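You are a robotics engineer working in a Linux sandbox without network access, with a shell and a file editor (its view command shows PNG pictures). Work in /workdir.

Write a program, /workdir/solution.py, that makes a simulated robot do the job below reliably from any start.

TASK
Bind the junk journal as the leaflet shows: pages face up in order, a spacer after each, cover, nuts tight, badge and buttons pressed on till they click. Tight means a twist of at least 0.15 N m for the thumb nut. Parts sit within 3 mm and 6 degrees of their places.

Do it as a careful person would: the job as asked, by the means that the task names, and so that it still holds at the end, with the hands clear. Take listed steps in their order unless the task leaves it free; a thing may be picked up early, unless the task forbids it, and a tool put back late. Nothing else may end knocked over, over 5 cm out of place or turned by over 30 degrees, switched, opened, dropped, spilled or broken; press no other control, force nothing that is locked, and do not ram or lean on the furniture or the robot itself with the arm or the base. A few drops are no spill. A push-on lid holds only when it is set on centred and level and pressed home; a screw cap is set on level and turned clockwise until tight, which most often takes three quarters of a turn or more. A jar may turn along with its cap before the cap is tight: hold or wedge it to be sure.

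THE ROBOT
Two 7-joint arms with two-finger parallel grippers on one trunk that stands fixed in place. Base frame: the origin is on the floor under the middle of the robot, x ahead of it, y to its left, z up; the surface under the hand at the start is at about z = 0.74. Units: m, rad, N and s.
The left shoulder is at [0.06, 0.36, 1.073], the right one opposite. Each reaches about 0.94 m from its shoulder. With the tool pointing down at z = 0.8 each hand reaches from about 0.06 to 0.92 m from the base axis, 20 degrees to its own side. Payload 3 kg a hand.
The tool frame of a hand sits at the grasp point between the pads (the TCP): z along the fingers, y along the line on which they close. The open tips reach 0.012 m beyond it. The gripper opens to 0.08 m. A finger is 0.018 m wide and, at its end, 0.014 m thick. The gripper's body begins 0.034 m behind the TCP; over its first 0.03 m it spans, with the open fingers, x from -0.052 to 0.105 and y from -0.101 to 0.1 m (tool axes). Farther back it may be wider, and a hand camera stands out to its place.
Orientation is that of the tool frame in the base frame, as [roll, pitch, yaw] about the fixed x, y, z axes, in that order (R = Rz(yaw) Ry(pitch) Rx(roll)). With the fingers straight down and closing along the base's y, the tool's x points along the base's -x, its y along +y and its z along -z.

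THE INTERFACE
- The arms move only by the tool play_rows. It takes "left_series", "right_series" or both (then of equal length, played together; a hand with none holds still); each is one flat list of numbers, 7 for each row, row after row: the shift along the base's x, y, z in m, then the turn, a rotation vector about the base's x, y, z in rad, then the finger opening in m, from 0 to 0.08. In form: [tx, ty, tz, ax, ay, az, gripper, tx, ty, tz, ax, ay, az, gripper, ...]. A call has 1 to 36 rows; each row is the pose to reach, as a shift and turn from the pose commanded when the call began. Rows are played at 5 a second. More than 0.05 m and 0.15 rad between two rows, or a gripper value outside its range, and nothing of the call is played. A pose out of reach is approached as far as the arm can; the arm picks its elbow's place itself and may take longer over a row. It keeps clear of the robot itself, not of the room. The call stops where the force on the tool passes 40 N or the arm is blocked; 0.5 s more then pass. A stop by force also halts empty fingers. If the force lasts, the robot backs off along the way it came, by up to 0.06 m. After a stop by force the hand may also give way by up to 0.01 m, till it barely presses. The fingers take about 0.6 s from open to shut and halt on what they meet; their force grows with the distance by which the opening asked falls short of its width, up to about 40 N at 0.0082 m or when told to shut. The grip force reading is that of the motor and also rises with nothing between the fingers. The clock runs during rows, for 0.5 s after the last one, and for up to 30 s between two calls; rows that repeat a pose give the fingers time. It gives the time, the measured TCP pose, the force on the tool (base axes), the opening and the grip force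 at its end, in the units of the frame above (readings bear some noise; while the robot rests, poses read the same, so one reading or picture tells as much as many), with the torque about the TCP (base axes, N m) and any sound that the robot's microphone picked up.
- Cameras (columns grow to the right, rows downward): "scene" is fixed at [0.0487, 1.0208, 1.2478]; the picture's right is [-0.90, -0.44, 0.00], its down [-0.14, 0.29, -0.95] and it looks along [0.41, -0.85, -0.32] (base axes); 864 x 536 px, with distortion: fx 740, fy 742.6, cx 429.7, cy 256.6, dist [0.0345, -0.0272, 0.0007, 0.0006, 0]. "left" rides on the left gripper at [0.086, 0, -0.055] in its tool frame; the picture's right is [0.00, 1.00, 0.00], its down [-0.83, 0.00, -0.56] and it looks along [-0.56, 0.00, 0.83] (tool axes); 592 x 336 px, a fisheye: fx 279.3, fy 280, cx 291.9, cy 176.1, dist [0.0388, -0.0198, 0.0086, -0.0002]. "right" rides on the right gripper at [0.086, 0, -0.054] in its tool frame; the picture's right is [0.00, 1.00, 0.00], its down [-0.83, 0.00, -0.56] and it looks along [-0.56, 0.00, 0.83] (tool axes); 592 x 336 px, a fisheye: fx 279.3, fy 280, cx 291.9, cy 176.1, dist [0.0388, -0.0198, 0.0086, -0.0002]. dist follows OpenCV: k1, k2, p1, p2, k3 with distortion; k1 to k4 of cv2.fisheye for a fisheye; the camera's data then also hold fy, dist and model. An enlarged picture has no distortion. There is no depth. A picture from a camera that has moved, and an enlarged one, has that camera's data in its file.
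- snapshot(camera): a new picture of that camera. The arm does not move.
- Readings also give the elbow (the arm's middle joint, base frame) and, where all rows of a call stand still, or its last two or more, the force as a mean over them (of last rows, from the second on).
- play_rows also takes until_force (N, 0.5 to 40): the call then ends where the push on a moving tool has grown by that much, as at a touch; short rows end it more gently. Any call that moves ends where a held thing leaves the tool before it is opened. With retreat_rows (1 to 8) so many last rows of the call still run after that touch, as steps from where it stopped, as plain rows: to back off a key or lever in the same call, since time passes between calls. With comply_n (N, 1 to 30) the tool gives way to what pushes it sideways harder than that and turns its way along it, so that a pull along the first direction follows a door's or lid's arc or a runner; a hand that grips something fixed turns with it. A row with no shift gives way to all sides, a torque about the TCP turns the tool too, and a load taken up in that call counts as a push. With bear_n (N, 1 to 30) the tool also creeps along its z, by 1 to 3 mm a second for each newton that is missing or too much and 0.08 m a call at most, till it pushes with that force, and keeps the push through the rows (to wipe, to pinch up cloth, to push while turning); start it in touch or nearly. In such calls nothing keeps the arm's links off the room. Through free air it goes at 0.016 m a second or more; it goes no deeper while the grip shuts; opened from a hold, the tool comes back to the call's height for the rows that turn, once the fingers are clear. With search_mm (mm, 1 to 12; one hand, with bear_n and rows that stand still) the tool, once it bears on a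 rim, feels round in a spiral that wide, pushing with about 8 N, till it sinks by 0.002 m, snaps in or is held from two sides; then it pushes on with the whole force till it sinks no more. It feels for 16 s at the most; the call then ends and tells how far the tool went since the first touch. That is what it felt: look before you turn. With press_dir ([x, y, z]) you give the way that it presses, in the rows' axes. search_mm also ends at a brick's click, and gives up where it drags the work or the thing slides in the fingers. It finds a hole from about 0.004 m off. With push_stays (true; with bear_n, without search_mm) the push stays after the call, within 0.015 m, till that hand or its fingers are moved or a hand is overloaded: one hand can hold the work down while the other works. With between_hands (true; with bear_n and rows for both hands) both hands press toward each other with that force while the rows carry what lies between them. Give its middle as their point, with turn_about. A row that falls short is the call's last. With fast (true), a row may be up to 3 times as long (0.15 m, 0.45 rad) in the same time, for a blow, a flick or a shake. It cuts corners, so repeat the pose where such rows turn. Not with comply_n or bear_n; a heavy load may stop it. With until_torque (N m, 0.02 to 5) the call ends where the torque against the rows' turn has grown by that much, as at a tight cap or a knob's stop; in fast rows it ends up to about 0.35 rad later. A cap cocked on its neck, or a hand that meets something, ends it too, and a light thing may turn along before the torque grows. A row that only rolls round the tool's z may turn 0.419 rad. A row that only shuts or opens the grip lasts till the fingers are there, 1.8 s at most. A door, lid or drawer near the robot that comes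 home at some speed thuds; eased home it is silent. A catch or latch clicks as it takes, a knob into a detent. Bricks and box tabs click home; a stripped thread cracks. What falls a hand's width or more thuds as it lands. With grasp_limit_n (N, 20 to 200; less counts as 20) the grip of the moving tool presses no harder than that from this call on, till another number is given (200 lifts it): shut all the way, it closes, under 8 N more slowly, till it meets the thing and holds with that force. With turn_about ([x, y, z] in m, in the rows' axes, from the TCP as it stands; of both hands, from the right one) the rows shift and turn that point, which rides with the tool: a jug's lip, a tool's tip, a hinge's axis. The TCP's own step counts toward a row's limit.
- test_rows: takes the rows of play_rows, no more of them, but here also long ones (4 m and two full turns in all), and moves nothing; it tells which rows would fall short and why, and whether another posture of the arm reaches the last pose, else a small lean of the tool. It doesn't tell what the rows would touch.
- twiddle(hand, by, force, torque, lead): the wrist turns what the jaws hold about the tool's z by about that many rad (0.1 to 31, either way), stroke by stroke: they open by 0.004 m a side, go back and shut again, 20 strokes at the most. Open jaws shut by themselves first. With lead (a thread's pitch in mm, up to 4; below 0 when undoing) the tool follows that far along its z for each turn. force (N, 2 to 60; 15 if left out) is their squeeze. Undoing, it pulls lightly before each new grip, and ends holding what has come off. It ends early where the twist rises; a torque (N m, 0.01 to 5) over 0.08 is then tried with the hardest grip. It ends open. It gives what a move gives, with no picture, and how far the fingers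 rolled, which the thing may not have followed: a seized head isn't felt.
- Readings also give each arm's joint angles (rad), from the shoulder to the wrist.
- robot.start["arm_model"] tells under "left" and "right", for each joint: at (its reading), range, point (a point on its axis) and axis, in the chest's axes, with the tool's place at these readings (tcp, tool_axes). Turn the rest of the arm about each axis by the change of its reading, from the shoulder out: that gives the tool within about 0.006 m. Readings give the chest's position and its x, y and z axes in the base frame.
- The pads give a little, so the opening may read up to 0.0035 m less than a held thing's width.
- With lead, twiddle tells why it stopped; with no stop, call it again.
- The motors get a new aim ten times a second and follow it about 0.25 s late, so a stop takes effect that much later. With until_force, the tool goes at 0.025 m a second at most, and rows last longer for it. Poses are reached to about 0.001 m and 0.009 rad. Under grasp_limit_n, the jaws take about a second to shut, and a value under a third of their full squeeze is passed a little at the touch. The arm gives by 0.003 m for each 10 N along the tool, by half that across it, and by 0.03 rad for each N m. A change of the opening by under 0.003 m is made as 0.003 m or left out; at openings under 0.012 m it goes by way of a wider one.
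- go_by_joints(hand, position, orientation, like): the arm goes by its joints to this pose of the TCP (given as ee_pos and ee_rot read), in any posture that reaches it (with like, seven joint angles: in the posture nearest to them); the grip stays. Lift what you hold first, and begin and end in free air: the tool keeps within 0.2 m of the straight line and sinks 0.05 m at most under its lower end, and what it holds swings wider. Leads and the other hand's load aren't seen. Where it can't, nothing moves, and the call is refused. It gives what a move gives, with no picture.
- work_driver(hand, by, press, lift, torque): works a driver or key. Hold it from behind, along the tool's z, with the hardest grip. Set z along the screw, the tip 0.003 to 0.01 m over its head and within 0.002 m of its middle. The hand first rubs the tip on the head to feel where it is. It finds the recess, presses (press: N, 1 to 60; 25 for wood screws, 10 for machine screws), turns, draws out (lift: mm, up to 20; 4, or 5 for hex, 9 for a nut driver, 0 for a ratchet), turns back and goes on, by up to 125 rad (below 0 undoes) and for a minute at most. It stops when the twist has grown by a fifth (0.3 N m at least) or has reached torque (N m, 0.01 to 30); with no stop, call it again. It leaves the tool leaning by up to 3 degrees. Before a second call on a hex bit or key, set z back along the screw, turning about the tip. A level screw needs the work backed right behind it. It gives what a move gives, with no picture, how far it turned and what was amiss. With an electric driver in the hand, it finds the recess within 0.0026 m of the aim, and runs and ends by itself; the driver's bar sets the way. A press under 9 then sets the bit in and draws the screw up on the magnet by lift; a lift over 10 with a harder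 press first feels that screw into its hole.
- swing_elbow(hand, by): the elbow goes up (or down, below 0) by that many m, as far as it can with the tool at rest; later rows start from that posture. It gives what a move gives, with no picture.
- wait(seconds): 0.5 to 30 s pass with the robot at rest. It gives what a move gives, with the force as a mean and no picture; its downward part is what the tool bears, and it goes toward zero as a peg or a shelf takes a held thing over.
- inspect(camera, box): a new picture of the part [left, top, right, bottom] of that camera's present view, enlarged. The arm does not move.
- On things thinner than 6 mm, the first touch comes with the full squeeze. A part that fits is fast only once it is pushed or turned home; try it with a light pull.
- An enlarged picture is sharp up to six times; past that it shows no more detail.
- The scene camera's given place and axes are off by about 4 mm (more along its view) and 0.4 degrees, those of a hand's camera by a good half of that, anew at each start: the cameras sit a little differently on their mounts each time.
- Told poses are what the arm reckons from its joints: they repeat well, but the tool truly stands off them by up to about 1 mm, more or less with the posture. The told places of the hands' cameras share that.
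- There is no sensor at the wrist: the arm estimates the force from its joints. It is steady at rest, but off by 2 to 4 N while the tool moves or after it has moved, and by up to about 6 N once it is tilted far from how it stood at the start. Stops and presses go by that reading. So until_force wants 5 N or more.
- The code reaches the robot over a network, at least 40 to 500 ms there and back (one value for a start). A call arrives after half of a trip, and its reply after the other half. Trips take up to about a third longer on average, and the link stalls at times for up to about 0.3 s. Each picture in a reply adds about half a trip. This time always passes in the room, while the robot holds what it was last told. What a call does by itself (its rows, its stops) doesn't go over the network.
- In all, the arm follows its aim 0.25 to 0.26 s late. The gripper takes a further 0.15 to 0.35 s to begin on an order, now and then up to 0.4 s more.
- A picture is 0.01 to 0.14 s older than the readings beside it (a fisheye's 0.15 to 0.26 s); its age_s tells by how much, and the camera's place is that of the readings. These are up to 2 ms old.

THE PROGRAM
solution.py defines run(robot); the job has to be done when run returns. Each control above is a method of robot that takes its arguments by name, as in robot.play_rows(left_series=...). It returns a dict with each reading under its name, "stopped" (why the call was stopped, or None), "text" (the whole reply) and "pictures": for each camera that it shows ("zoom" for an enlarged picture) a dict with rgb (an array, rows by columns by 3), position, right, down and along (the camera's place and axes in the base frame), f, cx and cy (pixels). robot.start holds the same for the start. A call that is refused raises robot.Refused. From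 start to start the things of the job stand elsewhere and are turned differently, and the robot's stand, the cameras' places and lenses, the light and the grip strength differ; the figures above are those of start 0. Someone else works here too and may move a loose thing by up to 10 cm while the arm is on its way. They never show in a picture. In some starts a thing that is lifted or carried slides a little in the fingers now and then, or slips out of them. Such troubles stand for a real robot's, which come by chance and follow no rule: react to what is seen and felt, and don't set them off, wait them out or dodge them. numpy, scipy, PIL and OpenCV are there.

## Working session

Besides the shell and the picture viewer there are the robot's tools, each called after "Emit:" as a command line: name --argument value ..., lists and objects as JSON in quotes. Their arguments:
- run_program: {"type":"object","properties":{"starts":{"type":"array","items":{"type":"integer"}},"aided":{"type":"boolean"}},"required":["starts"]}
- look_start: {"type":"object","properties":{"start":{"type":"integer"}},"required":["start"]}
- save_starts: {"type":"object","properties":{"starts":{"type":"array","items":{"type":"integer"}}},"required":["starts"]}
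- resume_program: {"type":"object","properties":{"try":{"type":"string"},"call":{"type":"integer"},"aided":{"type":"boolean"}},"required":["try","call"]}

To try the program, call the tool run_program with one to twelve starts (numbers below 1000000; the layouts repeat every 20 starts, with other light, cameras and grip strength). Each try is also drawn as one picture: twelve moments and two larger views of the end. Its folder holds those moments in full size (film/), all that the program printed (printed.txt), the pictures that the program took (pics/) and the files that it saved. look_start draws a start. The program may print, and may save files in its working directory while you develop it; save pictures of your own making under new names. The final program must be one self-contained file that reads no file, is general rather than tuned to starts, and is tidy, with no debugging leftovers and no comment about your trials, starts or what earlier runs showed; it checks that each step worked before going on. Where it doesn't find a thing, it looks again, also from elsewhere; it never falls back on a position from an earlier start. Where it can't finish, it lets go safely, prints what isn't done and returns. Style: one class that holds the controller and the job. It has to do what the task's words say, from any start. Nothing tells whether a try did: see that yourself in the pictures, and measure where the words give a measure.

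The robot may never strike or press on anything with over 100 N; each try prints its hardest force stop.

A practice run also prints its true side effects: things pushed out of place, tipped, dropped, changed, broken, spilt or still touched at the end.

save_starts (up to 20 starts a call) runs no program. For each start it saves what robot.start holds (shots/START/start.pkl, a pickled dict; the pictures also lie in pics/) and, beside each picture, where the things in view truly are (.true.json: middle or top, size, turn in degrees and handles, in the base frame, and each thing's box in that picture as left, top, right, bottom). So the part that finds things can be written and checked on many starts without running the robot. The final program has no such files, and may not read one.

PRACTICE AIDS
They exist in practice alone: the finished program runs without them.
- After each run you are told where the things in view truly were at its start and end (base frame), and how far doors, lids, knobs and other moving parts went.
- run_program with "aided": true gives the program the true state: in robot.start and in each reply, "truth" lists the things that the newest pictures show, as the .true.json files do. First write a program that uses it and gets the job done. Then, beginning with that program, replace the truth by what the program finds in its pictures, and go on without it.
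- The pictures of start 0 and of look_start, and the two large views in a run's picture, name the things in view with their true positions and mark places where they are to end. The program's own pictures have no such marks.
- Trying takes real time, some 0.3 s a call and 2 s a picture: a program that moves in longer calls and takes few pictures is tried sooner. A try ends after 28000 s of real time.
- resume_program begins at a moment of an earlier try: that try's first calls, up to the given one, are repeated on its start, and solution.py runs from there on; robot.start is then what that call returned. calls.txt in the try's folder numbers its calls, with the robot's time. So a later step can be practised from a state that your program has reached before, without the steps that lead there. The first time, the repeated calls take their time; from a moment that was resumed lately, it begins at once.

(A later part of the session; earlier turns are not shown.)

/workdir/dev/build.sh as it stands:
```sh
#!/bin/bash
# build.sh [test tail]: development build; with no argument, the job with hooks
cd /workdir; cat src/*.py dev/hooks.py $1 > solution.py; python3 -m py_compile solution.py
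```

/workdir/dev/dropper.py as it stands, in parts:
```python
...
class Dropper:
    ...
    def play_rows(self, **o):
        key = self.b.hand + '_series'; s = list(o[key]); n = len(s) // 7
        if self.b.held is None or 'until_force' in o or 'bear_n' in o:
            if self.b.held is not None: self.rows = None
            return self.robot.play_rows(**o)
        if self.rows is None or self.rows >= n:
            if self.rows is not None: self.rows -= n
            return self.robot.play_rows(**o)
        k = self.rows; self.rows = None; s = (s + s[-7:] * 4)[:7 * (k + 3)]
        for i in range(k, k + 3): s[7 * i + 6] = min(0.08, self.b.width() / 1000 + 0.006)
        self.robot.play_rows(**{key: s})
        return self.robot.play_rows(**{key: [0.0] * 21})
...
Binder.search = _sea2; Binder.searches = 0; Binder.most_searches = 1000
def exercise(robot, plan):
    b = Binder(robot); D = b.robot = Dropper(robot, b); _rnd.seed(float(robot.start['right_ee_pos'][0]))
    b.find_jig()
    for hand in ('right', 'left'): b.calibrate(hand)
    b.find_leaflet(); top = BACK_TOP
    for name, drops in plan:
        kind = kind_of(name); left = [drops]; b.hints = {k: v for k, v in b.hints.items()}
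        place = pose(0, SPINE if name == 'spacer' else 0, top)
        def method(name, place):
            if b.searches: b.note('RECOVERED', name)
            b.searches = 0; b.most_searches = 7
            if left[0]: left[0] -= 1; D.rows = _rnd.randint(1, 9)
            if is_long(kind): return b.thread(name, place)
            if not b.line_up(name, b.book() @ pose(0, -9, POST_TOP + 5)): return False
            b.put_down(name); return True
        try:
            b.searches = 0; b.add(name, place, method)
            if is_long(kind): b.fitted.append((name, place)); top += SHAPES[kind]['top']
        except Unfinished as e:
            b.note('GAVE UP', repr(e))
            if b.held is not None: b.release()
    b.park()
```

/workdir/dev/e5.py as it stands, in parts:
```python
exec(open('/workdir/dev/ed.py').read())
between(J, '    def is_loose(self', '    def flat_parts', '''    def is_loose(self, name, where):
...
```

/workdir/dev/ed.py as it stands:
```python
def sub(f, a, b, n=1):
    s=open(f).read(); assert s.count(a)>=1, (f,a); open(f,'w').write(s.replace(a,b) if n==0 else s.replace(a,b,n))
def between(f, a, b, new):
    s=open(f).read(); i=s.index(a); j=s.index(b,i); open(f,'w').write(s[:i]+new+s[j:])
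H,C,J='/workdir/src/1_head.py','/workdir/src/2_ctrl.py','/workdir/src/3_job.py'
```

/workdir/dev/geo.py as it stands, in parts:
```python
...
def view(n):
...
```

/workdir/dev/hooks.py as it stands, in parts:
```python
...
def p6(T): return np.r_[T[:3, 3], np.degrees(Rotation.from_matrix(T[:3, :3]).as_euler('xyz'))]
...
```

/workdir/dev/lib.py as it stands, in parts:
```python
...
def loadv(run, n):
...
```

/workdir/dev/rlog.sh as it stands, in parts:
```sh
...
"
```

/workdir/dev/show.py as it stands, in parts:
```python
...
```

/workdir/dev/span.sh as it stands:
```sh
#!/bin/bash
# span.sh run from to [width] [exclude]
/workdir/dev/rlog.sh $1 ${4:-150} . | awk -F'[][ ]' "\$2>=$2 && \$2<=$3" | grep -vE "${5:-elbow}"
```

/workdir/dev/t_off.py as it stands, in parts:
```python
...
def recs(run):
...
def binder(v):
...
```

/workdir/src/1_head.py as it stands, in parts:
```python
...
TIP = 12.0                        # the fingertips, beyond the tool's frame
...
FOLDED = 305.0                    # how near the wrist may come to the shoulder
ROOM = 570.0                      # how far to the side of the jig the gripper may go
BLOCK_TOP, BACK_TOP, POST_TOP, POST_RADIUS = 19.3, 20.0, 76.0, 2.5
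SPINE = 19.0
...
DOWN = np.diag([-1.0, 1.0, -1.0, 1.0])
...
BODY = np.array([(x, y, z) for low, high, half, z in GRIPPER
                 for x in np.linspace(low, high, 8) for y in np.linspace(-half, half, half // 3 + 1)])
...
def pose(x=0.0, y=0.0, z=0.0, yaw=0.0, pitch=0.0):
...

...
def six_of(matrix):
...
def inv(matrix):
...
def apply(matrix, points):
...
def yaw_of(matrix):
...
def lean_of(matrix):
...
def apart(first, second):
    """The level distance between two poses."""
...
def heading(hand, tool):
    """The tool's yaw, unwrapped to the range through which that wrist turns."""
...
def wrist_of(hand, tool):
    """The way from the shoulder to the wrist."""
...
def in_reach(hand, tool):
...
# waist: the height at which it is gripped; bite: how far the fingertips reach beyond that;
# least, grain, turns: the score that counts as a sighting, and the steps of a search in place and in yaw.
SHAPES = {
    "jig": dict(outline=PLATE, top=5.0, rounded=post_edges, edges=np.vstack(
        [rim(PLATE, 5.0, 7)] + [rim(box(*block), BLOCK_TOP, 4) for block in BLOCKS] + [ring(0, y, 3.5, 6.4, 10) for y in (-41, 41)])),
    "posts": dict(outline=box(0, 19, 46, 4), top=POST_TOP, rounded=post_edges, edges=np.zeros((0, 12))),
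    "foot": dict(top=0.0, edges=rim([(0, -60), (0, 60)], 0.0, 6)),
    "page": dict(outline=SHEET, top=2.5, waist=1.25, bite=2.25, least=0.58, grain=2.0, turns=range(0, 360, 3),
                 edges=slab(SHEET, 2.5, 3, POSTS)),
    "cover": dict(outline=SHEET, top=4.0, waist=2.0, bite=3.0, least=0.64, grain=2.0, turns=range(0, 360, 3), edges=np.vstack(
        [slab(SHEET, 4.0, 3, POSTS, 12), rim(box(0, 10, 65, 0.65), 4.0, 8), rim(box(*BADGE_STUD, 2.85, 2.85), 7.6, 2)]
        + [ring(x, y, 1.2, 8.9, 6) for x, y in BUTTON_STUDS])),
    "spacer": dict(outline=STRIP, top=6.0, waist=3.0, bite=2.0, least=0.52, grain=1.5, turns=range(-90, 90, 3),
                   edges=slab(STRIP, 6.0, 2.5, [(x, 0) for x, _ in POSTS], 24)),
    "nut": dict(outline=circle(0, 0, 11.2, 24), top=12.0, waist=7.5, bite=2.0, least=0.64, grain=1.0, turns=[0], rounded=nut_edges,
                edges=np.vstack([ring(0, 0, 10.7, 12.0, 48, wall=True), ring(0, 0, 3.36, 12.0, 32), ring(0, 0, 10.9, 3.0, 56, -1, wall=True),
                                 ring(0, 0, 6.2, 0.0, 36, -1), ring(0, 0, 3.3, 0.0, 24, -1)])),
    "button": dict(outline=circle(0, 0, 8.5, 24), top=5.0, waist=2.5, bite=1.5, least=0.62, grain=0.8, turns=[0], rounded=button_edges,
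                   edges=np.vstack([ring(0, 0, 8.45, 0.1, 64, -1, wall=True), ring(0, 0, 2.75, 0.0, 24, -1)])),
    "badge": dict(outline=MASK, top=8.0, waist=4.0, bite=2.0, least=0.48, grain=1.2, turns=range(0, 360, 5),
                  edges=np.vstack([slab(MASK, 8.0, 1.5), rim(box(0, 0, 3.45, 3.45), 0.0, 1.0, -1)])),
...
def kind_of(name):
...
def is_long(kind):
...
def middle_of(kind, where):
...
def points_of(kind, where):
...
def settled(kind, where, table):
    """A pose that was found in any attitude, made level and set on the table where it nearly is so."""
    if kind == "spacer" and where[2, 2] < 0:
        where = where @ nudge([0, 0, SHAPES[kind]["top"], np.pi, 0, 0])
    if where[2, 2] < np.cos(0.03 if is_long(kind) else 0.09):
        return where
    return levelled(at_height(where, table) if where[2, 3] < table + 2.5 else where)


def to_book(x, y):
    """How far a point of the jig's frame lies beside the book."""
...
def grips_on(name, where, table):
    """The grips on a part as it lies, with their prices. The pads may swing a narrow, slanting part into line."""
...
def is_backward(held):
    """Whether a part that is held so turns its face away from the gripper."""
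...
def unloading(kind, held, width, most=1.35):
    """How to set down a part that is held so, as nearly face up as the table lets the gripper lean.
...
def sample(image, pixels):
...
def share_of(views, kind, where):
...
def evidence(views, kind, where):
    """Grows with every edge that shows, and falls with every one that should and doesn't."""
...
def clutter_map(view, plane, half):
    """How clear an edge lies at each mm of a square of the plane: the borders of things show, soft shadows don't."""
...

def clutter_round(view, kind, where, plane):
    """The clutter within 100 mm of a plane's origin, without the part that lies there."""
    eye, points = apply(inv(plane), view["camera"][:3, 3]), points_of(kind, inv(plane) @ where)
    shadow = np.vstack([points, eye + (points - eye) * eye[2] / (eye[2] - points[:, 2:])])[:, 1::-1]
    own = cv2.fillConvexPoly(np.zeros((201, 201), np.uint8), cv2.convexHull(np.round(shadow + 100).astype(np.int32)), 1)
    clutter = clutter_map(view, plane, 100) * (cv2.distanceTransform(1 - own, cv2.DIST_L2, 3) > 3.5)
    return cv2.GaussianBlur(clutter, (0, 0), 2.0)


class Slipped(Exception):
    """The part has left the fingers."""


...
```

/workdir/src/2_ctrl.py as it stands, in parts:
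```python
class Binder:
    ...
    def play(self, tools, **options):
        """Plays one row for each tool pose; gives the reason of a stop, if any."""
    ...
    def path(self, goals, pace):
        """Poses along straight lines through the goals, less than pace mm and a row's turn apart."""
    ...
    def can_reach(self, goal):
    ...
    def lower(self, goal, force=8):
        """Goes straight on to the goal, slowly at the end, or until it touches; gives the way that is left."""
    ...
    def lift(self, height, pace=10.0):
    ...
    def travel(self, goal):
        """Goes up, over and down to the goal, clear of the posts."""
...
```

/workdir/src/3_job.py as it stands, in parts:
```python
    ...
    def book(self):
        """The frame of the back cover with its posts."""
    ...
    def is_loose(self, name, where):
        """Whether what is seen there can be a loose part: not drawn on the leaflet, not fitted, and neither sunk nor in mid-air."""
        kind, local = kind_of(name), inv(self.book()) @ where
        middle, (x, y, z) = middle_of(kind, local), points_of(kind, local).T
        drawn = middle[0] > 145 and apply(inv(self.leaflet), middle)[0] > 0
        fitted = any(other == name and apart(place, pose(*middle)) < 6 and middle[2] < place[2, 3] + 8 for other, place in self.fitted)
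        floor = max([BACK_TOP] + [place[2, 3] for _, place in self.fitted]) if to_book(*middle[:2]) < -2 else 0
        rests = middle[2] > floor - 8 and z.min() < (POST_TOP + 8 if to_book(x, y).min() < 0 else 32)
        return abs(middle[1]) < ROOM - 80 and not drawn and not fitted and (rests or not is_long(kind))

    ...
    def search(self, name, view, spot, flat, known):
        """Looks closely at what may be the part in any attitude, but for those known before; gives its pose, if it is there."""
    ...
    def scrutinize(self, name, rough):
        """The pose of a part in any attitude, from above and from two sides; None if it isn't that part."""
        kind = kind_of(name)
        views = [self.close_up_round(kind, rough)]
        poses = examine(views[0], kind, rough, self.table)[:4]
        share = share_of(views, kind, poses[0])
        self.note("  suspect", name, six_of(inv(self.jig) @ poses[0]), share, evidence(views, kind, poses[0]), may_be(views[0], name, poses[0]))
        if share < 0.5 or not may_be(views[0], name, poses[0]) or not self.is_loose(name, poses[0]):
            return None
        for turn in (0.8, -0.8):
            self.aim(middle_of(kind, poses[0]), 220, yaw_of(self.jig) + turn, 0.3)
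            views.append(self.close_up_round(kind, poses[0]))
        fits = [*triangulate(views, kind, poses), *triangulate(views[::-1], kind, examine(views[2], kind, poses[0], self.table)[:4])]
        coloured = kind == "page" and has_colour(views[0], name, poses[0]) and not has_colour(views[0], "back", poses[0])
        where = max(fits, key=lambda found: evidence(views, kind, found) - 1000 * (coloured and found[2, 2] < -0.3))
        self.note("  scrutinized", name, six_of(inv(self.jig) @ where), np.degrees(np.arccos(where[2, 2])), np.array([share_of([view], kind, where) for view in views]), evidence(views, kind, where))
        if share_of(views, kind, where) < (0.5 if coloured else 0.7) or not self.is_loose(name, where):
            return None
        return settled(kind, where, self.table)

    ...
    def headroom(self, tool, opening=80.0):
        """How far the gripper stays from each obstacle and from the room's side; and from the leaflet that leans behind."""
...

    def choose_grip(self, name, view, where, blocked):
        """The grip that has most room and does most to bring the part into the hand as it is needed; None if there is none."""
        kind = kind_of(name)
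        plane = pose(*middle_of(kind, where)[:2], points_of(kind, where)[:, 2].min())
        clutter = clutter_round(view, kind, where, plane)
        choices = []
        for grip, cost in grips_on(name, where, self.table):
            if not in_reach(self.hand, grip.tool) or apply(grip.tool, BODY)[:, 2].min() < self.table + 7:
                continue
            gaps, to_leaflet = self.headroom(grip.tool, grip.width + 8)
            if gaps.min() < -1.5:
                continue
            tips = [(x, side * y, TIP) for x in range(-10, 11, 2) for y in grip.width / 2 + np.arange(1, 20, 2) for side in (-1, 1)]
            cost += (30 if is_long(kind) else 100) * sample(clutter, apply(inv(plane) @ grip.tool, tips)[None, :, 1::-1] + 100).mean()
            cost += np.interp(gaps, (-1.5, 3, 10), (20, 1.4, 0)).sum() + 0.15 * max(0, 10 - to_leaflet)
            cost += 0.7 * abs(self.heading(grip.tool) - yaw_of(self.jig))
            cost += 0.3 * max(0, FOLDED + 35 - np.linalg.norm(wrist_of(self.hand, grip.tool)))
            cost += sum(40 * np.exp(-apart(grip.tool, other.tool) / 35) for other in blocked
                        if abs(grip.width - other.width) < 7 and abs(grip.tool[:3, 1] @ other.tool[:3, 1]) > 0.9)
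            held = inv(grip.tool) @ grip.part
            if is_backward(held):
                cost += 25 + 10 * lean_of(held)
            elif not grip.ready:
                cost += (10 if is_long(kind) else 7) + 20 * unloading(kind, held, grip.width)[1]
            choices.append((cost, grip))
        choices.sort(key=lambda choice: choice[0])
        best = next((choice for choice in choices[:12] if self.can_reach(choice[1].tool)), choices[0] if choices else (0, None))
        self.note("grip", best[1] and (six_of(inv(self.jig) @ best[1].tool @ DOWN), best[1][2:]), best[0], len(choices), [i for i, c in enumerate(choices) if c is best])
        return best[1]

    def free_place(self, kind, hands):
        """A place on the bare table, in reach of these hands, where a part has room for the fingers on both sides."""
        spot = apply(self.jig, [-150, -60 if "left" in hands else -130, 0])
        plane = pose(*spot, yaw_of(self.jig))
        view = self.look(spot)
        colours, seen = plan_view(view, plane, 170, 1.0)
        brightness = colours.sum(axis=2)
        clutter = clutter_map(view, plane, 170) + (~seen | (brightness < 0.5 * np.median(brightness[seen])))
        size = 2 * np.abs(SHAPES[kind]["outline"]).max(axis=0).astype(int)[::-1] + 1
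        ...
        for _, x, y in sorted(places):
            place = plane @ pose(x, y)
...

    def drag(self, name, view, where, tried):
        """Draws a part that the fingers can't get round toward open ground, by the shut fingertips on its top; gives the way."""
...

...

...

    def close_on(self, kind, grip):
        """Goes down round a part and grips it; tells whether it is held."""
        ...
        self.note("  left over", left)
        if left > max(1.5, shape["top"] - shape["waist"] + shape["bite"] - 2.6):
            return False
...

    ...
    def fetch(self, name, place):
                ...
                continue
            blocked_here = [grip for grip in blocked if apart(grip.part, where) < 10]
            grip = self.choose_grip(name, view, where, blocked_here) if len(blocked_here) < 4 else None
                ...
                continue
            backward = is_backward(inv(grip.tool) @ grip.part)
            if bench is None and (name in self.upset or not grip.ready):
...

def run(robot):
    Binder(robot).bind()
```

```bash
cd /workdir && python3 dev/show.py cols=3 scale=0.8 raw=1 026_start709:82,84,85,86,88,89
```

```text
(no output)
```

View /workdir/dev/v.png

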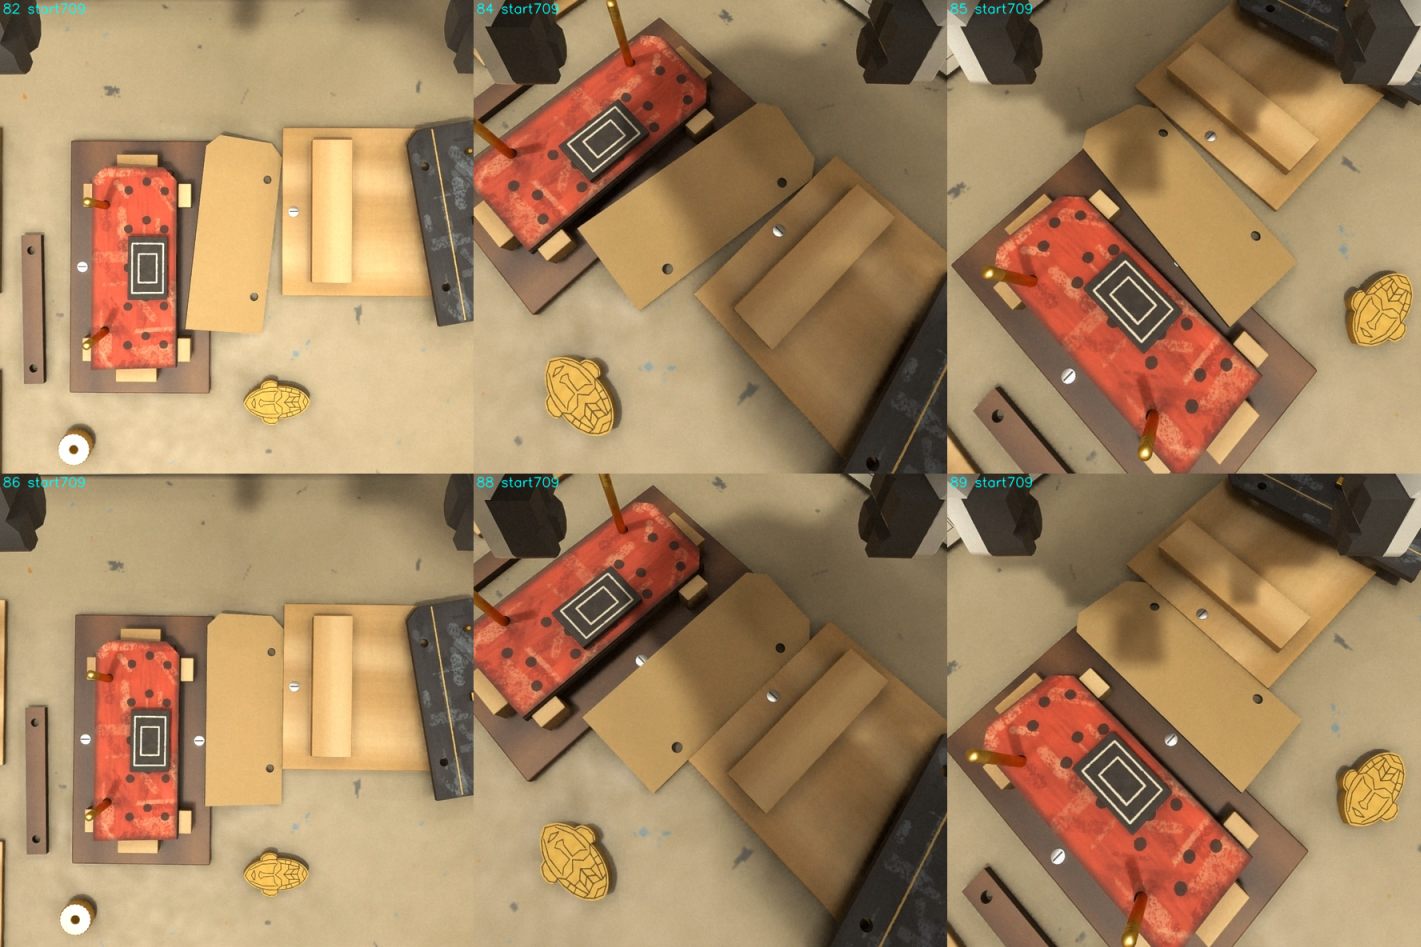

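```bash
cd /workdir && cat > dev/st.py <<'E'
import re, sys, glob, numpy as np
num=lambda s:[float(x) for x in re.findall(r'-?\d+\.?\d*(?:e-?\d+)?',s)]
G={}; S={}
for f in sorted(sum([glob.glob(f'/workdir/runs/{r}_*/log.txt') for r in sys.argv[1:]],[])):
    L=[l.replace('np.float64','').replace('np.True_','True').replace('np.False_','False') for l in open(f) if 'elbow' not in l and 'sighting' not in l and 'PLAY' not in l and 'joints' not in l and 'swung' not in l and 'test_rows' not in l]
    name=None
    for i,l in enumerate(L):
        if '=====' in l: name=l.split()[-1]; name='page' if name in ('blue','red','yellow','green','purple') else name
        if '] grip (' in l and 'scrutinized' in ''.join(L[i-3:i]):
            cost=num(l.rsplit('))',1)[1])[0]; nxt=''.join(L[i+1:i+4]); ok=' width' in nxt and bool(re.search('put down|held|HANDOVER|SLIPPED|RECOVERED',nxt))
            G.setdefault(name,[]).append((round(cost),ok))
        if 'scrutinized' in l:
            sh=num(re.findall(r'\[([^\]]*)\]',l)[-1]); ev=num(l)[-1]; p=num(re.findall(r'\[([^\]]*)\]',l)[1])[:3]
            t=L[i+1] if 'TRUE' in L[i+1] else None
            near=t and np.hypot(*(np.array(num(re.findall(r'\[([^\]]*)\]',t)[1])[:2])-p[:2]))<9
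            S.setdefault(name,[]).append((round(float(np.median(sh)),2),round(float(np.mean(sh)),2),round(ev),bool(near)))
for k,v in G.items(): print(k,'ok',sorted(c for c,o in v if o),'\n   failed',sorted(c for c,o in v if not o))
for k,v in S.items():
    print(k,len(v),'true lowest',sorted([x[:3] for x in v if x[3]],key=lambda x:x[2])[:12],'\n    others highest',sorted([x[:3] for x in v if not x[3] and x[2]<150],key=lambda x:-x[2])[:12])
E
python3 dev/st.py 026
```

```text
spacer ok [0, 0, 0, 0, 0, 0, 0, 0, 1, 1, 1, 1, 2, 2, 2, 2, 3, 3, 3, 4, 4, 4, 4, 5, 5, 5, 5, 5, 5, 11, 14, 20, 22, 26, 28, 32, 58] 
   failed [0, 3, 4, 6, 7, 8, 10, 18, 20, 22, 22, 24, 26, 39, 62]
page ok [0, 0, 0, 0, 0, 0, 0, 0, 0, 0, 0, 1, 1, 1, 2, 4, 6, 7, 11, 11, 12, 12, 12, 14, 14, 14, 14, 14, 14, 14, 14, 14, 18, 20, 20, 20, 21, 62] 
   failed [0, 0, 0, 1, 1, 1, 3, 5, 5, 10, 13, 14, 14, 14, 14, 15, 15, 16, 17, 17, 17, 27, 28, 28, 33, 42, 42, 49, 52, 56, 62, 62, 64, 65, 70, 70, 74, 76, 82, 89, 92, 94, 113]
nut ok [0, 1, 1, 1, 1, 1, 6, 38, 40, 54] 
   failed [1, 4, 10]
badge ok [0, 0, 0, 0, 0, 0, 1, 1, 1, 1, 1, 1, 2, 2, 2, 7, 7, 7, 7, 7, 7, 7, 7, 7, 8, 8, 8, 8, 8, 8, 8, 8, 8, 8, 8, 8, 8, 9, 9, 10, 28, 28, 30, 33, 35, 35, 39, 42, 44, 44, 50] 
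   failed [8, 8]
button ok [0, 0, 0, 0, 0, 0, 0, 0, 0, 0, 0, 2, 2, 2, 3, 4, 17, 18, 25, 27, 29, 46, 46, 82, 87] 
   failed [5, 34, 34, 39, 39]
page 106 true lowest [(0.72, 0.7, 92), (0.67, 0.65, 95), (0.71, 0.64, 103), (0.7, 0.69, 106), (0.65, 0.65, 106), (0.67, 0.69, 111), (0.68, 0.69, 113), (0.69, 0.71, 114), (0.67, 0.67, 114), (0.82, 0.78, 123), (0.78, 0.72, 127), (0.75, 0.73, 129)] 
    others highest [(0.71, 0.69, 107), (0.76, 0.74, 103), (0.53, 0.53, 44), (0.48, 0.47, 22), (0.58, 0.55, 21), (0.43, 0.44, 12), (0.49, 0.48, 12), (0.47, 0.43, 5), (0.49, 0.47, 4), (0.54, 0.53, 3), (0.54, 0.55, 0), (0.48, 0.44, -1)]
spacer 66 true lowest [(0.38, 0.51, 16), (0.84, 0.65, 65), (0.82, 0.68, 80), (0.95, 0.72, 83), (0.96, 0.75, 102), (0.81, 0.72, 104), (0.78, 0.74, 106), (0.97, 0.74, 112), (0.84, 0.87, 114), (0.94, 0.81, 116), (0.94, 0.76, 121), (0.95, 0.77, 122)] 
    others highest [(0.5, 0.47, 22), (0.62, 0.53, 18), (0.62, 0.62, 6), (0.53, 0.56, 4), (0.48, 0.46, 4), (0.56, 0.47, 2), (0.55, 0.55, 2), (0.49, 0.47, 0), (0.48, 0.48, -3), (0.48, 0.48, -6), (0.33, 0.39, -7)]
nut 17 true lowest [(0.99, 0.82, 97), (0.98, 0.98, 123), (1.0, 1.0, 133), (0.99, 0.99, 134), (0.97, 0.98, 137), (0.99, 0.98, 138), (1.0, 1.0, 139), (1.0, 0.99, 142), (0.95, 0.96, 154), (1.0, 1.0, 194)] 
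    others highest [(0.8, 0.72, 48), (0.8, 0.75, 48), (0.86, 0.77, 48), (0.78, 0.72, 46), (0.76, 0.72, 45), (0.79, 0.72, 44), (0.8, 0.66, 15)]
badge 75 true lowest [(0.78, 0.77, 76), (0.8, 0.78, 77), (0.8, 0.78, 78), (0.83, 0.83, 78), (0.73, 0.79, 80), (0.77, 0.79, 81), (0.88, 0.81, 81), (0.85, 0.82, 83), (0.89, 0.81, 84), (0.79, 0.79, 84), (0.85, 0.81, 85), (0.83, 0.83, 85)] 
    others highest [(0.51, 0.56, 7), (0.5, 0.51, 5), (0.53, 0.5, 2), (0.47, 0.45, -2), (0.5, 0.48, -3), (0.54, 0.51, -3), (0.53, 0.51, -3), (0.58, 0.57, -4), (0.67, 0.61, -5), (0.46, 0.52, -7), (0.45, 0.53, -9), (0.48, 0.49, -10)]
button 37 true lowest [(0.74, 0.76, 28), (0.87, 0.77, 44), (1.0, 0.82, 49), (1.0, 0.87, 49), (0.94, 0.89, 50), (1.0, 0.85, 51), (1.0, 0.83, 54), (0.98, 0.82, 54), (1.0, 0.86, 55), (0.81, 0.85, 55), (0.98, 0.9, 56), (0.96, 0.89, 56)] 
    others highest [(0.54, 0.51, 12), (0.54, 0.5, 9), (0.69, 0.58, 4), (0.19, 0.27, -3), (0.55, 0.52, -5), (0.6, 0.55, -6)]
```

```bash
cd /workdir && dev/span.sh 026_start709 975 1075 130 "elbow|posts|joints|swung" ; python3 dev/show.py cols=3 scale=0.7 026_start709:121-123
```

```text
[978 v119] PLAY right {} [-25 1.8 105 0.3 0 -6] F [-0.7 1.4 0.8] w 0 None thud
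[978 v119] SLIPPED [-25 1.8 105 0 0 -0.1] None
[981 v119] ===== nut
[984 v120] SEARCH nut [-25 2.0 0] at [317 370 -728] tilt 90 yaw 165
[984 v121] suspect nut [-82 -3 6 0 1.7 0] 0.8 12 True
[993 v123] scrutinized nut [-81 -2.4 18 0 1.4 0] 77 [0.3 0.8 0.8] 15
[993 v123] TRUE at [-191 -39 6] tilt 0 yaw -35 err [116 37 14] 77
[993 v123] grip None 0 0 []
[993 v123] DRAG [-32 0 0] [-79 -2.3 43 0 -0.3 0]
[1007 v124] SEARCH nut [-75 -2.0 0] at [317 370 -728] tilt 90 yaw 165
[1007 v125] suspect nut [-79 -2.5 22 0 1.4 0] 0.8 32 True
[1017 v127] scrutinized nut [-66 -2.5 20 0 -1.7 0] 97 [0.6 0.8 0.8] 45
[1017 v127] TRUE at [-191 -39 6] tilt 0 yaw -35 err [119 37 13] 97
[1017 v127] grip None 0 0 []
[1017 v127] DRAG [-16 -28 0] [-76 -2.4 43 0 -0.3 0]
[1034 v128] SEARCH nut [-72 -2.0 0] at [317 370 -728] tilt 90 yaw 165
[1034 v129] suspect nut [-67 -2.2 33 0 -1.8 0] 0.5 16 True
[1044 v131] scrutinized nut [-66 1.0 31 0 -2.0 0] 114 [0.5 0.9 0.8] 46
[1044 v131] TRUE at [-191 -39 6] tilt 0 yaw -35 err [119 40 23] 114
[1044 v131] grip None 0 0 []
[1044 v131] DRAG [-16 28 0] [-75 0.7 43 0 -0.3 0]
[1061 v132] SEARCH nut [-71 1.0 0] at [317 370 -728] tilt 90 yaw 165
[1061 v133] suspect nut [-79 -4 7 0 1.4 0] 0.7 23 True
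[1071 v135] scrutinized nut [-65 3 23 0 -2.0 0] 113 [0.5 0.8 0.8] 48
[1071 v135] TRUE at [-191 -39 6] tilt 0 yaw -35 err [121 42 15] 113
[1071 v135] grip None 0 0 []
[1071 v135] DRAG [16 28 0] [-74 3.0 35 0 -0.3 0]
```

View /workdir/dev/v.png

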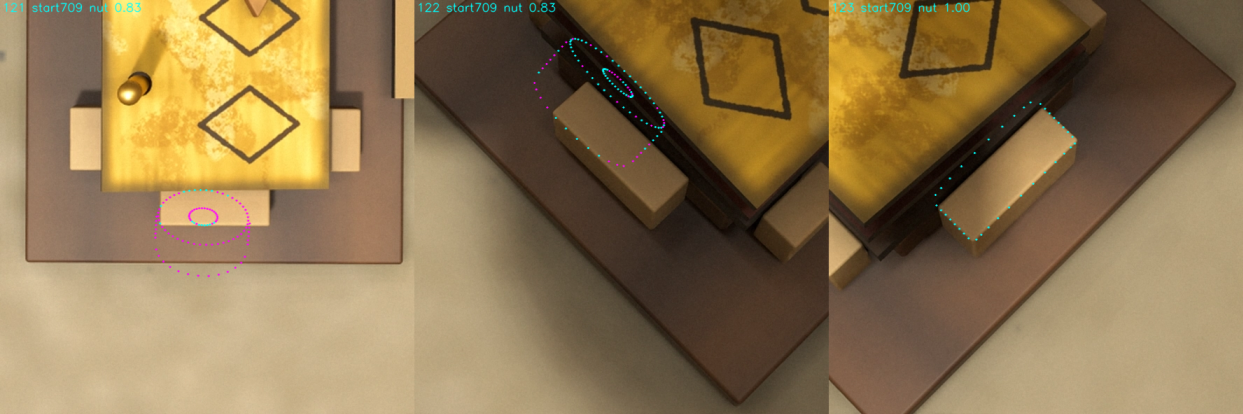

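```bash
cd /workdir && cat > dev/e6.py <<'E'
exec(open('/workdir/dev/ed.py').read())
sub(H, '''# least, grain, turns: the score that counts as a sighting, and the steps of a search in place and in yaw.''',
 '''# least, sure: the score that counts as a sighting, and the evidence from three sides that counts as proof;
# grain, turns: the steps of a search in place and in yaw.''')
sub(H, 'least=0.58, grain', 'least=0.58, sure=60, grain')
sub(H, 'bite=3.0, least=0.64, grain', 'bite=3.0, least=0.64, sure=60, grain')
sub(H, 'least=0.52, grain', 'least=0.52, sure=40, grain')
sub(H, 'bite=2.0, least=0.64, grain', 'bite=2.0, least=0.64, sure=65, grain')
sub(H, 'least=0.62, grain', 'least=0.62, sure=20, grain')
sub(H, 'least=0.48, grain', 'least=0.48, sure=35, grain')
sub(H, 'np.cos(0.03 if is_long(kind) else 0.09)', 'np.cos(0.03 if is_long(kind) else 0.22)')
between(H, 'def clutter_round', 'class Slipped', '''def footprint(points):
    """The cells of a map of the surroundings that lie within the hull of some points."""
    hull = cv2.convexHull(np.round(points[:, 1::-1] + NEARBY).astype(np.int32))
    return cv2.fillConvexPoly(np.zeros((2 * NEARBY + 1,) * 2, np.uint8), hull, 1)


def surroundings(view, kind, where):
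    """The plane on which a part rests, and the clutter on it, but for the part itself."""
    plane = pose(*middle_of(kind, where)[:2], points_of(kind, where)[:, 2].min())
    eye, points = apply(inv(plane), view["camera"][:3, 3]), points_of(kind, inv(plane) @ where)
    own = footprint(np.vstack([points, eye + (points - eye) * eye[2] / (eye[2] - points[:, 2:])]))
    clutter = clutter_map(view, plane, NEARBY) * (cv2.distanceTransform(1 - own, cv2.DIST_L2, 3) > 3.5)
    return plane, cv2.GaussianBlur(clutter, (0, 0), 2.0)


''')
sub(H, 'BLOCK_TOP, BACK_TOP, POST_TOP', '''NEARBY = 150                      # how far round a part the table is checked for things in the way
BLOCK_TOP, BACK_TOP, POST_TOP''')
sub(J, '''        if share_of(views, kind, where) < (0.5 if coloured else 0.7) or not self.is_loose(name, where):
''', '''        back_cover = kind == "page" and not coloured and np.linalg.norm(apply(inv(self.book()), where[:3, 3]) - [0, 0, BACK_TOP]) < 7
        if evidence(views, kind, where) < SHAPES[kind]["sure"] or back_cover or not self.is_loose(name, where):
''')
sub(J, '''        fitted = any(other == name and apart(place, pose(*middle)) < 6 and middle[2] < place[2, 3] + 8 for other, place in self.fitted)
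''', '''        fitted = any(SHAPES[kind_of(other)]["outline"] is SHAPES[kind]["outline"] and apart(place, pose(*middle)) < 6
                     and (middle[2] < place[2, 3] + 7 or not is_long(kind)) for other, place in self.fitted)
''')
between(J, '    def choose_grip', '    def free_place', '''    def rate_grips(self, name, where, plane, clutter, blocked=()):
        """The costs and the grips on a part, cheapest first: with most room, and doing most to bring it into the hand as needed."""
        kind = kind_of(name)
        choices = []
        for grip, cost in grips_on(name, where, self.table):
            if not in_reach(self.hand, grip.tool) or apply(grip.tool, BODY)[:, 2].min() < self.table + 7:
                continue
            gaps, to_leaflet = self.headroom(grip.tool, grip.width + 8)
            if gaps.min() < -1.5:
                continue
            tips = [(x, side * y, TIP) for x in range(-10, 11, 2) for y in grip.width / 2 + np.arange(1, 20, 2) for side in (-1, 1)]
            cost += (30 if is_long(kind) else 100) * sample(clutter, apply(inv(plane) @ grip.tool, tips)[None, :, 1::-1] + NEARBY).mean()
            cost += np.interp(gaps, (-1.5, 3, 10), (20, 1.4, 0)).sum() + 0.15 * max(0, 10 - to_leaflet)
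            cost += 0.7 * abs(self.heading(grip.tool) - yaw_of(self.jig))
            cost += 0.3 * max(0, FOLDED + 35 - np.linalg.norm(wrist_of(self.hand, grip.tool)))
            cost += sum(40 * np.exp(-apart(grip.tool, other.tool) / 35) for other in blocked
                        if abs(grip.width - other.width) < 7 and abs(grip.tool[:3, 1] @ other.tool[:3, 1]) > 0.9)
            held = inv(grip.tool) @ grip.part
            if is_backward(held):
                cost += 25 + 10 * lean_of(held)
            elif not grip.ready:
                cost += (10 if is_long(kind) else 7) + 20 * unloading(kind, held, grip.width)[1]
            choices.append((cost, grip))
        return sorted(choices, key=lambda choice: choice[0]) or [(200.0, None)]

    def choose_grip(self, name, view, where, blocked):
        """The cost and the cheapest grip that the arm can reach; None for the grip if there is none, or too many have failed."""
        choices = self.rate_grips(name, where, *surroundings(view, kind_of(name), where), blocked)
        if choices[0][1] is None or len(blocked) > 3:
            return 200.0, None
        best = next((choice for choice in choices[:12] if self.can_reach(choice[1].tool)), choices[0])
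        self.note("grip", best[1] and (six_of(inv(self.jig) @ best[1].tool @ DOWN), best[1][2:]), best[0], len(choices), [i for i, c in enumerate(choices) if c is best])
        return best

''')
between(J, '    def drag(self', '    def close_on', '''    def way_out(self, name, view, where, stuck):
        """The cost and the way of the best short slide: over bare ground, to a place with room for the fingers."""
        kind = kind_of(name)
        plane, clutter = surroundings(view, kind, where)
        points = points_of(kind, inv(plane) @ where)
        choices = []
        for length, turn in itertools.product((30, 70) if is_long(kind) else (30,), np.arange(8) * np.pi / 4):
            way = apply(pose(yaw=yaw_of(where) + turn), [length, 0, 0])
            cost = min(self.rate_grips(name, pose(*way) @ where, plane, clutter)[0][0], 100)
            cost += 0.06 * (clutter * footprint(np.vstack([points, points + way]))).sum()
            x, y, _ = apply(inv(self.jig), points + plane[:3, 3] + way).T
            cost += 3 * max(0, -215 - x.min()) + 10 * max(0, min(to_book(*apply(inv(self.jig) @ plane, points).T[:2]).min(), 10) - to_book(x, y).min() - 2)
            choices.append((cost + 100 * sum(way @ other > 0.8 * length * np.linalg.norm(other) for other in stuck), way))
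        self.note("  ways", [(round(c), w[:2].round().tolist()) for c, w in sorted(choices, key=lambda choice: choice[0])[:5]])
        return min(choices, key=lambda choice: choice[0])

    def drag(self, kind, where, way):
        """Draws a part along a way by the shut fingertips on its top."""
        top = SHAPES[kind]["top"] / 2 * abs(where[2, 2]) + np.abs(SHAPES[kind]["outline"]).max(axis=0)[1] * (lean_of(where) > 1.2)
        spot = middle_of(kind, where) + (0, 0, top) + where[:3, 0] * np.clip(way @ where[:3, 0], -25, 25) * is_long(kind)
        tools = [pose(*spot, yaw, pitch) @ pose(z=TIP) @ DOWN
                 for pitch in (0.0, 0.3, -0.3, 0.55) for yaw in np.radians(sorted(range(-90, 91, 30), key=abs))]

        def room(tool):
            gaps = np.min([self.headroom(pose(*part * way + (0, 0, 8)) @ tool, 0.0)[0] for part in (0, 0.5, 1)], axis=0)
            return np.sort(np.minimum(gaps, 8))[:3].sum()

        tool = max((tool for tool in tools if in_reach(self.hand, tool)), key=room, default=None)
        self.note("DRAG", way, tool is not None and six_of(inv(self.jig) @ tool @ DOWN))
        if tool is not None:
            self.opening = 0.0
            self.travel(pose(z=35) @ tool)
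            if self.lower(pose(z=-12) @ tool, force=6) > 0.5:
                self.play(self.path([pose(*way) @ self.tool()], 3.0), bear_n=5, press_dir=[0, 0, -1])
            self.lift(20)

''')
sub(J, '''        if left > max(1.5, shape["top"] - shape["waist"] + shape["bite"] - 2.6):''', '''        if left > shape["top"] - shape["waist"] + shape["bite"] - min(2.6, shape["top"] / 2):''')
between(J, '            blocked_here = [grip', '            backward = is_backward', '''            cost, grip = self.choose_grip(name, view, where, [grip for grip in blocked if apart(grip.part, where) < 10])
            if name in self.upset and cost > (45 if is_long(kind) else 90):
                other_cost, way = self.way_out(name, view, where, [way for start, way in dragged if apart(start, where) < 15])
                if grip is None or other_cost < cost + 20:
                    self.drag(kind, where, way)
                    blocked, dragged = [], dragged + [(where, way)]
                    continue
            if grip is None:
                mistaken += [where, where]
                continue
''')
E
python3 dev/e6.py && cat > dev/t_way.py <<'E'
exec(open('/workdir/dev/t_off.py').read().split("if __name__")[0])
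for run in sorted(glob.glob('/workdir/runs/026_*')):
    run=run.split('/')[-1]; lastsea=None; seen=[]
    for r in recs(run):
        if r[0]=='sea': lastsea=r[2]
        if r[0]=='scr' and r[5] is not None:
            v=loadv(run,lastsea); b=binder(v); name=r[1]; w=r[5]; b.note=lambda *a: None
            if any(apart(w,o)<3 for o in seen): continue
            seen.append(w)
            c,g=b.choose_grip(name,v,w,[])
            if c>(45 if is_long(kind_of(name)) else 90):
                t=time.time(); b.note=lambda *a: print('    ',*a); print(run,r[2],name,p6(inv(b.jig)@w).round(),round(c)); b.way_out(name,v,w,[]); print('    ',round(time.time()-t,1),'s')
E
python3 dev/t_way.py
```

```text
026_start700 147 red [ -13.  -68.   11. -164.    1.    0.] 63
       ways [(37, [-21.0, -21.0]), (45, [-30.0, 0.0]), (47, [70.0, -0.0]), (51, [21.0, -21.0]), (53, [-50.0, -49.0])]
     1.3 s
026_start700 222 yellow [ -12.  -74.   10. -167.    1.    0.] 65
       ways [(33, [-21.0, -21.0]), (41, [-50.0, -49.0]), (43, [-30.0, 0.0]), (47, [21.0, -21.0]), (48, [-0.0, -30.0])]
     1.5 s
026_start703 47 spacer [-0. 19. 24.  0.  0.  0.] 48
       ways [(25, [-70.0, -0.0]), (29, [70.0, 0.0]), (33, [-30.0, -0.0]), (34, [30.0, 0.0]), (47, [-0.0, 30.0])]
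     0.6 s
026_start706 36 spacer [-16.  70.   0.   0.   0.   5.] 65
       ways [(16, [-70.0, -6.0]), (18, [70.0, 6.0]), (27, [-30.0, -3.0]), (34, [30.0, 3.0]), (38, [19.0, 23.0])]
     0.6 s
026_start709 23 spacer [-18.  67.   0.   0.   0.  -0.] 200
       ways [(6, [21.0, 21.0]), (17, [70.0, -0.0]), (20, [-21.0, 21.0]), (20, [-70.0, 0.0]), (21, [-30.0, 0.0])]
     0.5 s
026_start709 87 red [  23.  -74.    9. -167.    0.    0.] 52
       ways [(33, [70.0, 0.0]), (38, [30.0, 0.0]), (44, [-21.0, -21.0]), (53, [21.0, -21.0]), (58, [0.0, -30.0])]
     1.2 s
026_start709 121 nut [-81.  -2.  18.  -0.  77.  -0.] 200
       ways [(21, [-30.0, 0.0]), (29, [-21.0, -21.0]), (31, [-21.0, 21.0]), (71, [-0.0, -30.0]), (106, [0.0, 30.0])]
     1.6 s
026_start709 125 nut [ -66.   -2.   20.  180.  -83. -180.] 200
       ways [(26, [-30.0, -0.0]), (34, [-21.0, -21.0]), (36, [-21.0, 21.0]), (104, [0.0, -30.0]), (107, [-0.0, 30.0])]
     1.6 s
026_start709 129 nut [ -66.    1.   31. -177.  -66.  180.] 200
       ways [(33, [-30.0, 0.0]), (39, [-21.0, 21.0]), (40, [-21.0, -21.0]), (50, [0.0, 30.0]), (56, [-0.0, -30.0])]
     2.1 s
026_start709 156 badge [-18. -44.  13. -33.  -1.   2.] 200
       ways [(13, [1.0, -30.0]), (17, [-20.0, -22.0]), (20, [22.0, -20.0]), (117, [30.0, 1.0]), (119, [-30.0, -1.0])]
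     0.7 s
026_start714 136 spacer [-25.  63.   0.   0.   0.   0.] 200
       ways [(5, [21.0, 21.0]), (14, [-70.0, 0.0]), (17, [-30.0, 0.0]), (20, [-21.0, 21.0]), (22, [70.0, -0.0])]
     0.9 s
026_start718 40 spacer [  -1.   19.   22.    0.    0. -179.] 63
       ways [(30, [-70.0, -1.0]), (35, [70.0, 1.0]), (37, [-30.0, -0.0]), (58, [-21.0, 21.0]), (62, [21.0, 21.0])]
     0.6 s
```

```bash
cd /workdir && python3 - <<'E'
exec(open('/workdir/dev/ed.py').read())
between(J, '            cost += 0.06 * (clutter', '            choices.append((cost + 100', '''            cost += 0.06 * (clutter * footprint(np.vstack([points, points + way]))).sum()
            cost += 0.2 * np.ptp(np.cross(way, points)[:, 2]) / length      # what lies right against it doesn't show
            cost += 3 * max(0, NEAR_EDGE - apply(inv(self.jig) @ plane, points + way)[:, 0].min())
''')
sub(J, 'other_cost < cost + 20', 'other_cost < cost + 30')
sub(H, 'NEARBY = 150 ', '''NEAR_EDGE = -215.0                # how far from the jig toward the robot a part may be slid
NEARBY = 150 ''')
s=open('/workdir/dev/dropper.py').read()
s=s.replace("b.most_searches = 7","b.most_searches = 14").replace("D.rows = _rnd.randint(1, 9)","D.rows = _rnd.randint(1, 9) if not over else None; D.over = over")
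s=s.replace("def exercise(robot, plan):","def exercise(robot, plan, over=False):")
s=s.replace("        if self.b.held is None or 'until_force'","""        if getattr(self, 'over', False) and self.b.held is not None:
            ends = [self.b.tool()[:3, 3] + np.array(s[7 * i:7 * i + 3]) * 1000 for i in range(n)]
            near = [i for i, e in enumerate(ends) if np.hypot(*(e - self.b.book()[:3, 3])[:2]) < 25]
            if near: self.rows = min(near[0] + _rnd.randint(0, 2), n - 1); self.over = False
        if self.b.held is None or 'until_force'""")
open('/workdir/dev/dropper.py','w').write(s)
open('/workdir/dev/t_drop2.py','w').write('''def run(robot):
    exercise(robot, [('blue', 2), ('spacer', 0), ('red', 2), ('spacer', 0), ('yellow', 1), ('spacer', 0), ('green', 1), ('spacer', 0), ('purple', 1), ('spacer', 0), ('cover', 1)], over=True)
''')
E
python3 dev/t_way.py | grep -A1 -E "red|yellow|spacer" | cut -c1-130; dev/build.sh "dev/dropper.py dev/t_drop2.py"
```

```text
026_start700 147 red [ -13.  -68.   11. -164.    1.    0.] 63
       ways [(56, [-30.0, 0.0]), (58, [70.0, -0.0]), (62, [-21.0, -21.0]), (72, [-70.0, 0.0]), (76, [30.0, -0.0])]
--
026_start700 222 yellow [ -12.  -74.   10. -167.    1.    0.] 65
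       ways [(54, [-30.0, 0.0]), (59, [-21.0, -21.0]), (63, [70.0, -0.0]), (67, [-50.0, -49.0]), (71, [-70.0, 0.0])]
--
026_start703 47 spacer [-0. 19. 24.  0.  0.  0.] 48
       ways [(28, [-70.0, -0.0]), (32, [70.0, 0.0]), (36, [-30.0, -0.0]), (37, [30.0, 0.0]), (63, [21.0, 21.0])]
--
026_start706 36 spacer [-16.  70.   0.   0.   0.   5.] 65
       ways [(18, [-70.0, -6.0]), (21, [70.0, 6.0]), (30, [-30.0, -3.0]), (37, [30.0, 3.0]), (54, [19.0, 23.0])]
--
026_start709 23 spacer [-18.  67.   0.   0.   0.  -0.] 200
       ways [(20, [70.0, -0.0]), (22, [21.0, 21.0]), (23, [-70.0, 0.0]), (24, [-30.0, 0.0]), (36, [-21.0, 21.0])]
--
026_start709 87 red [  23.  -74.    9. -167.    0.    0.] 52
       ways [(44, [70.0, 0.0]), (49, [30.0, 0.0]), (69, [-21.0, -21.0]), (78, [21.0, -21.0]), (85, [0.0, -30.0])]
--
026_start714 136 spacer [-25.  63.   0.   0.   0.   0.] 200
       ways [(17, [-70.0, 0.0]), (20, [-30.0, 0.0]), (21, [21.0, 21.0]), (24, [70.0, -0.0]), (36, [-21.0, 21.0])]
--
026_start718 40 spacer [  -1.   19.   22.    0.    0. -179.] 63
       ways [(33, [-70.0, -1.0]), (37, [70.0, 1.0]), (40, [-30.0, -0.0]), (73, [30.0, 0.0]), (74, [-21.0, 21.0])]
```

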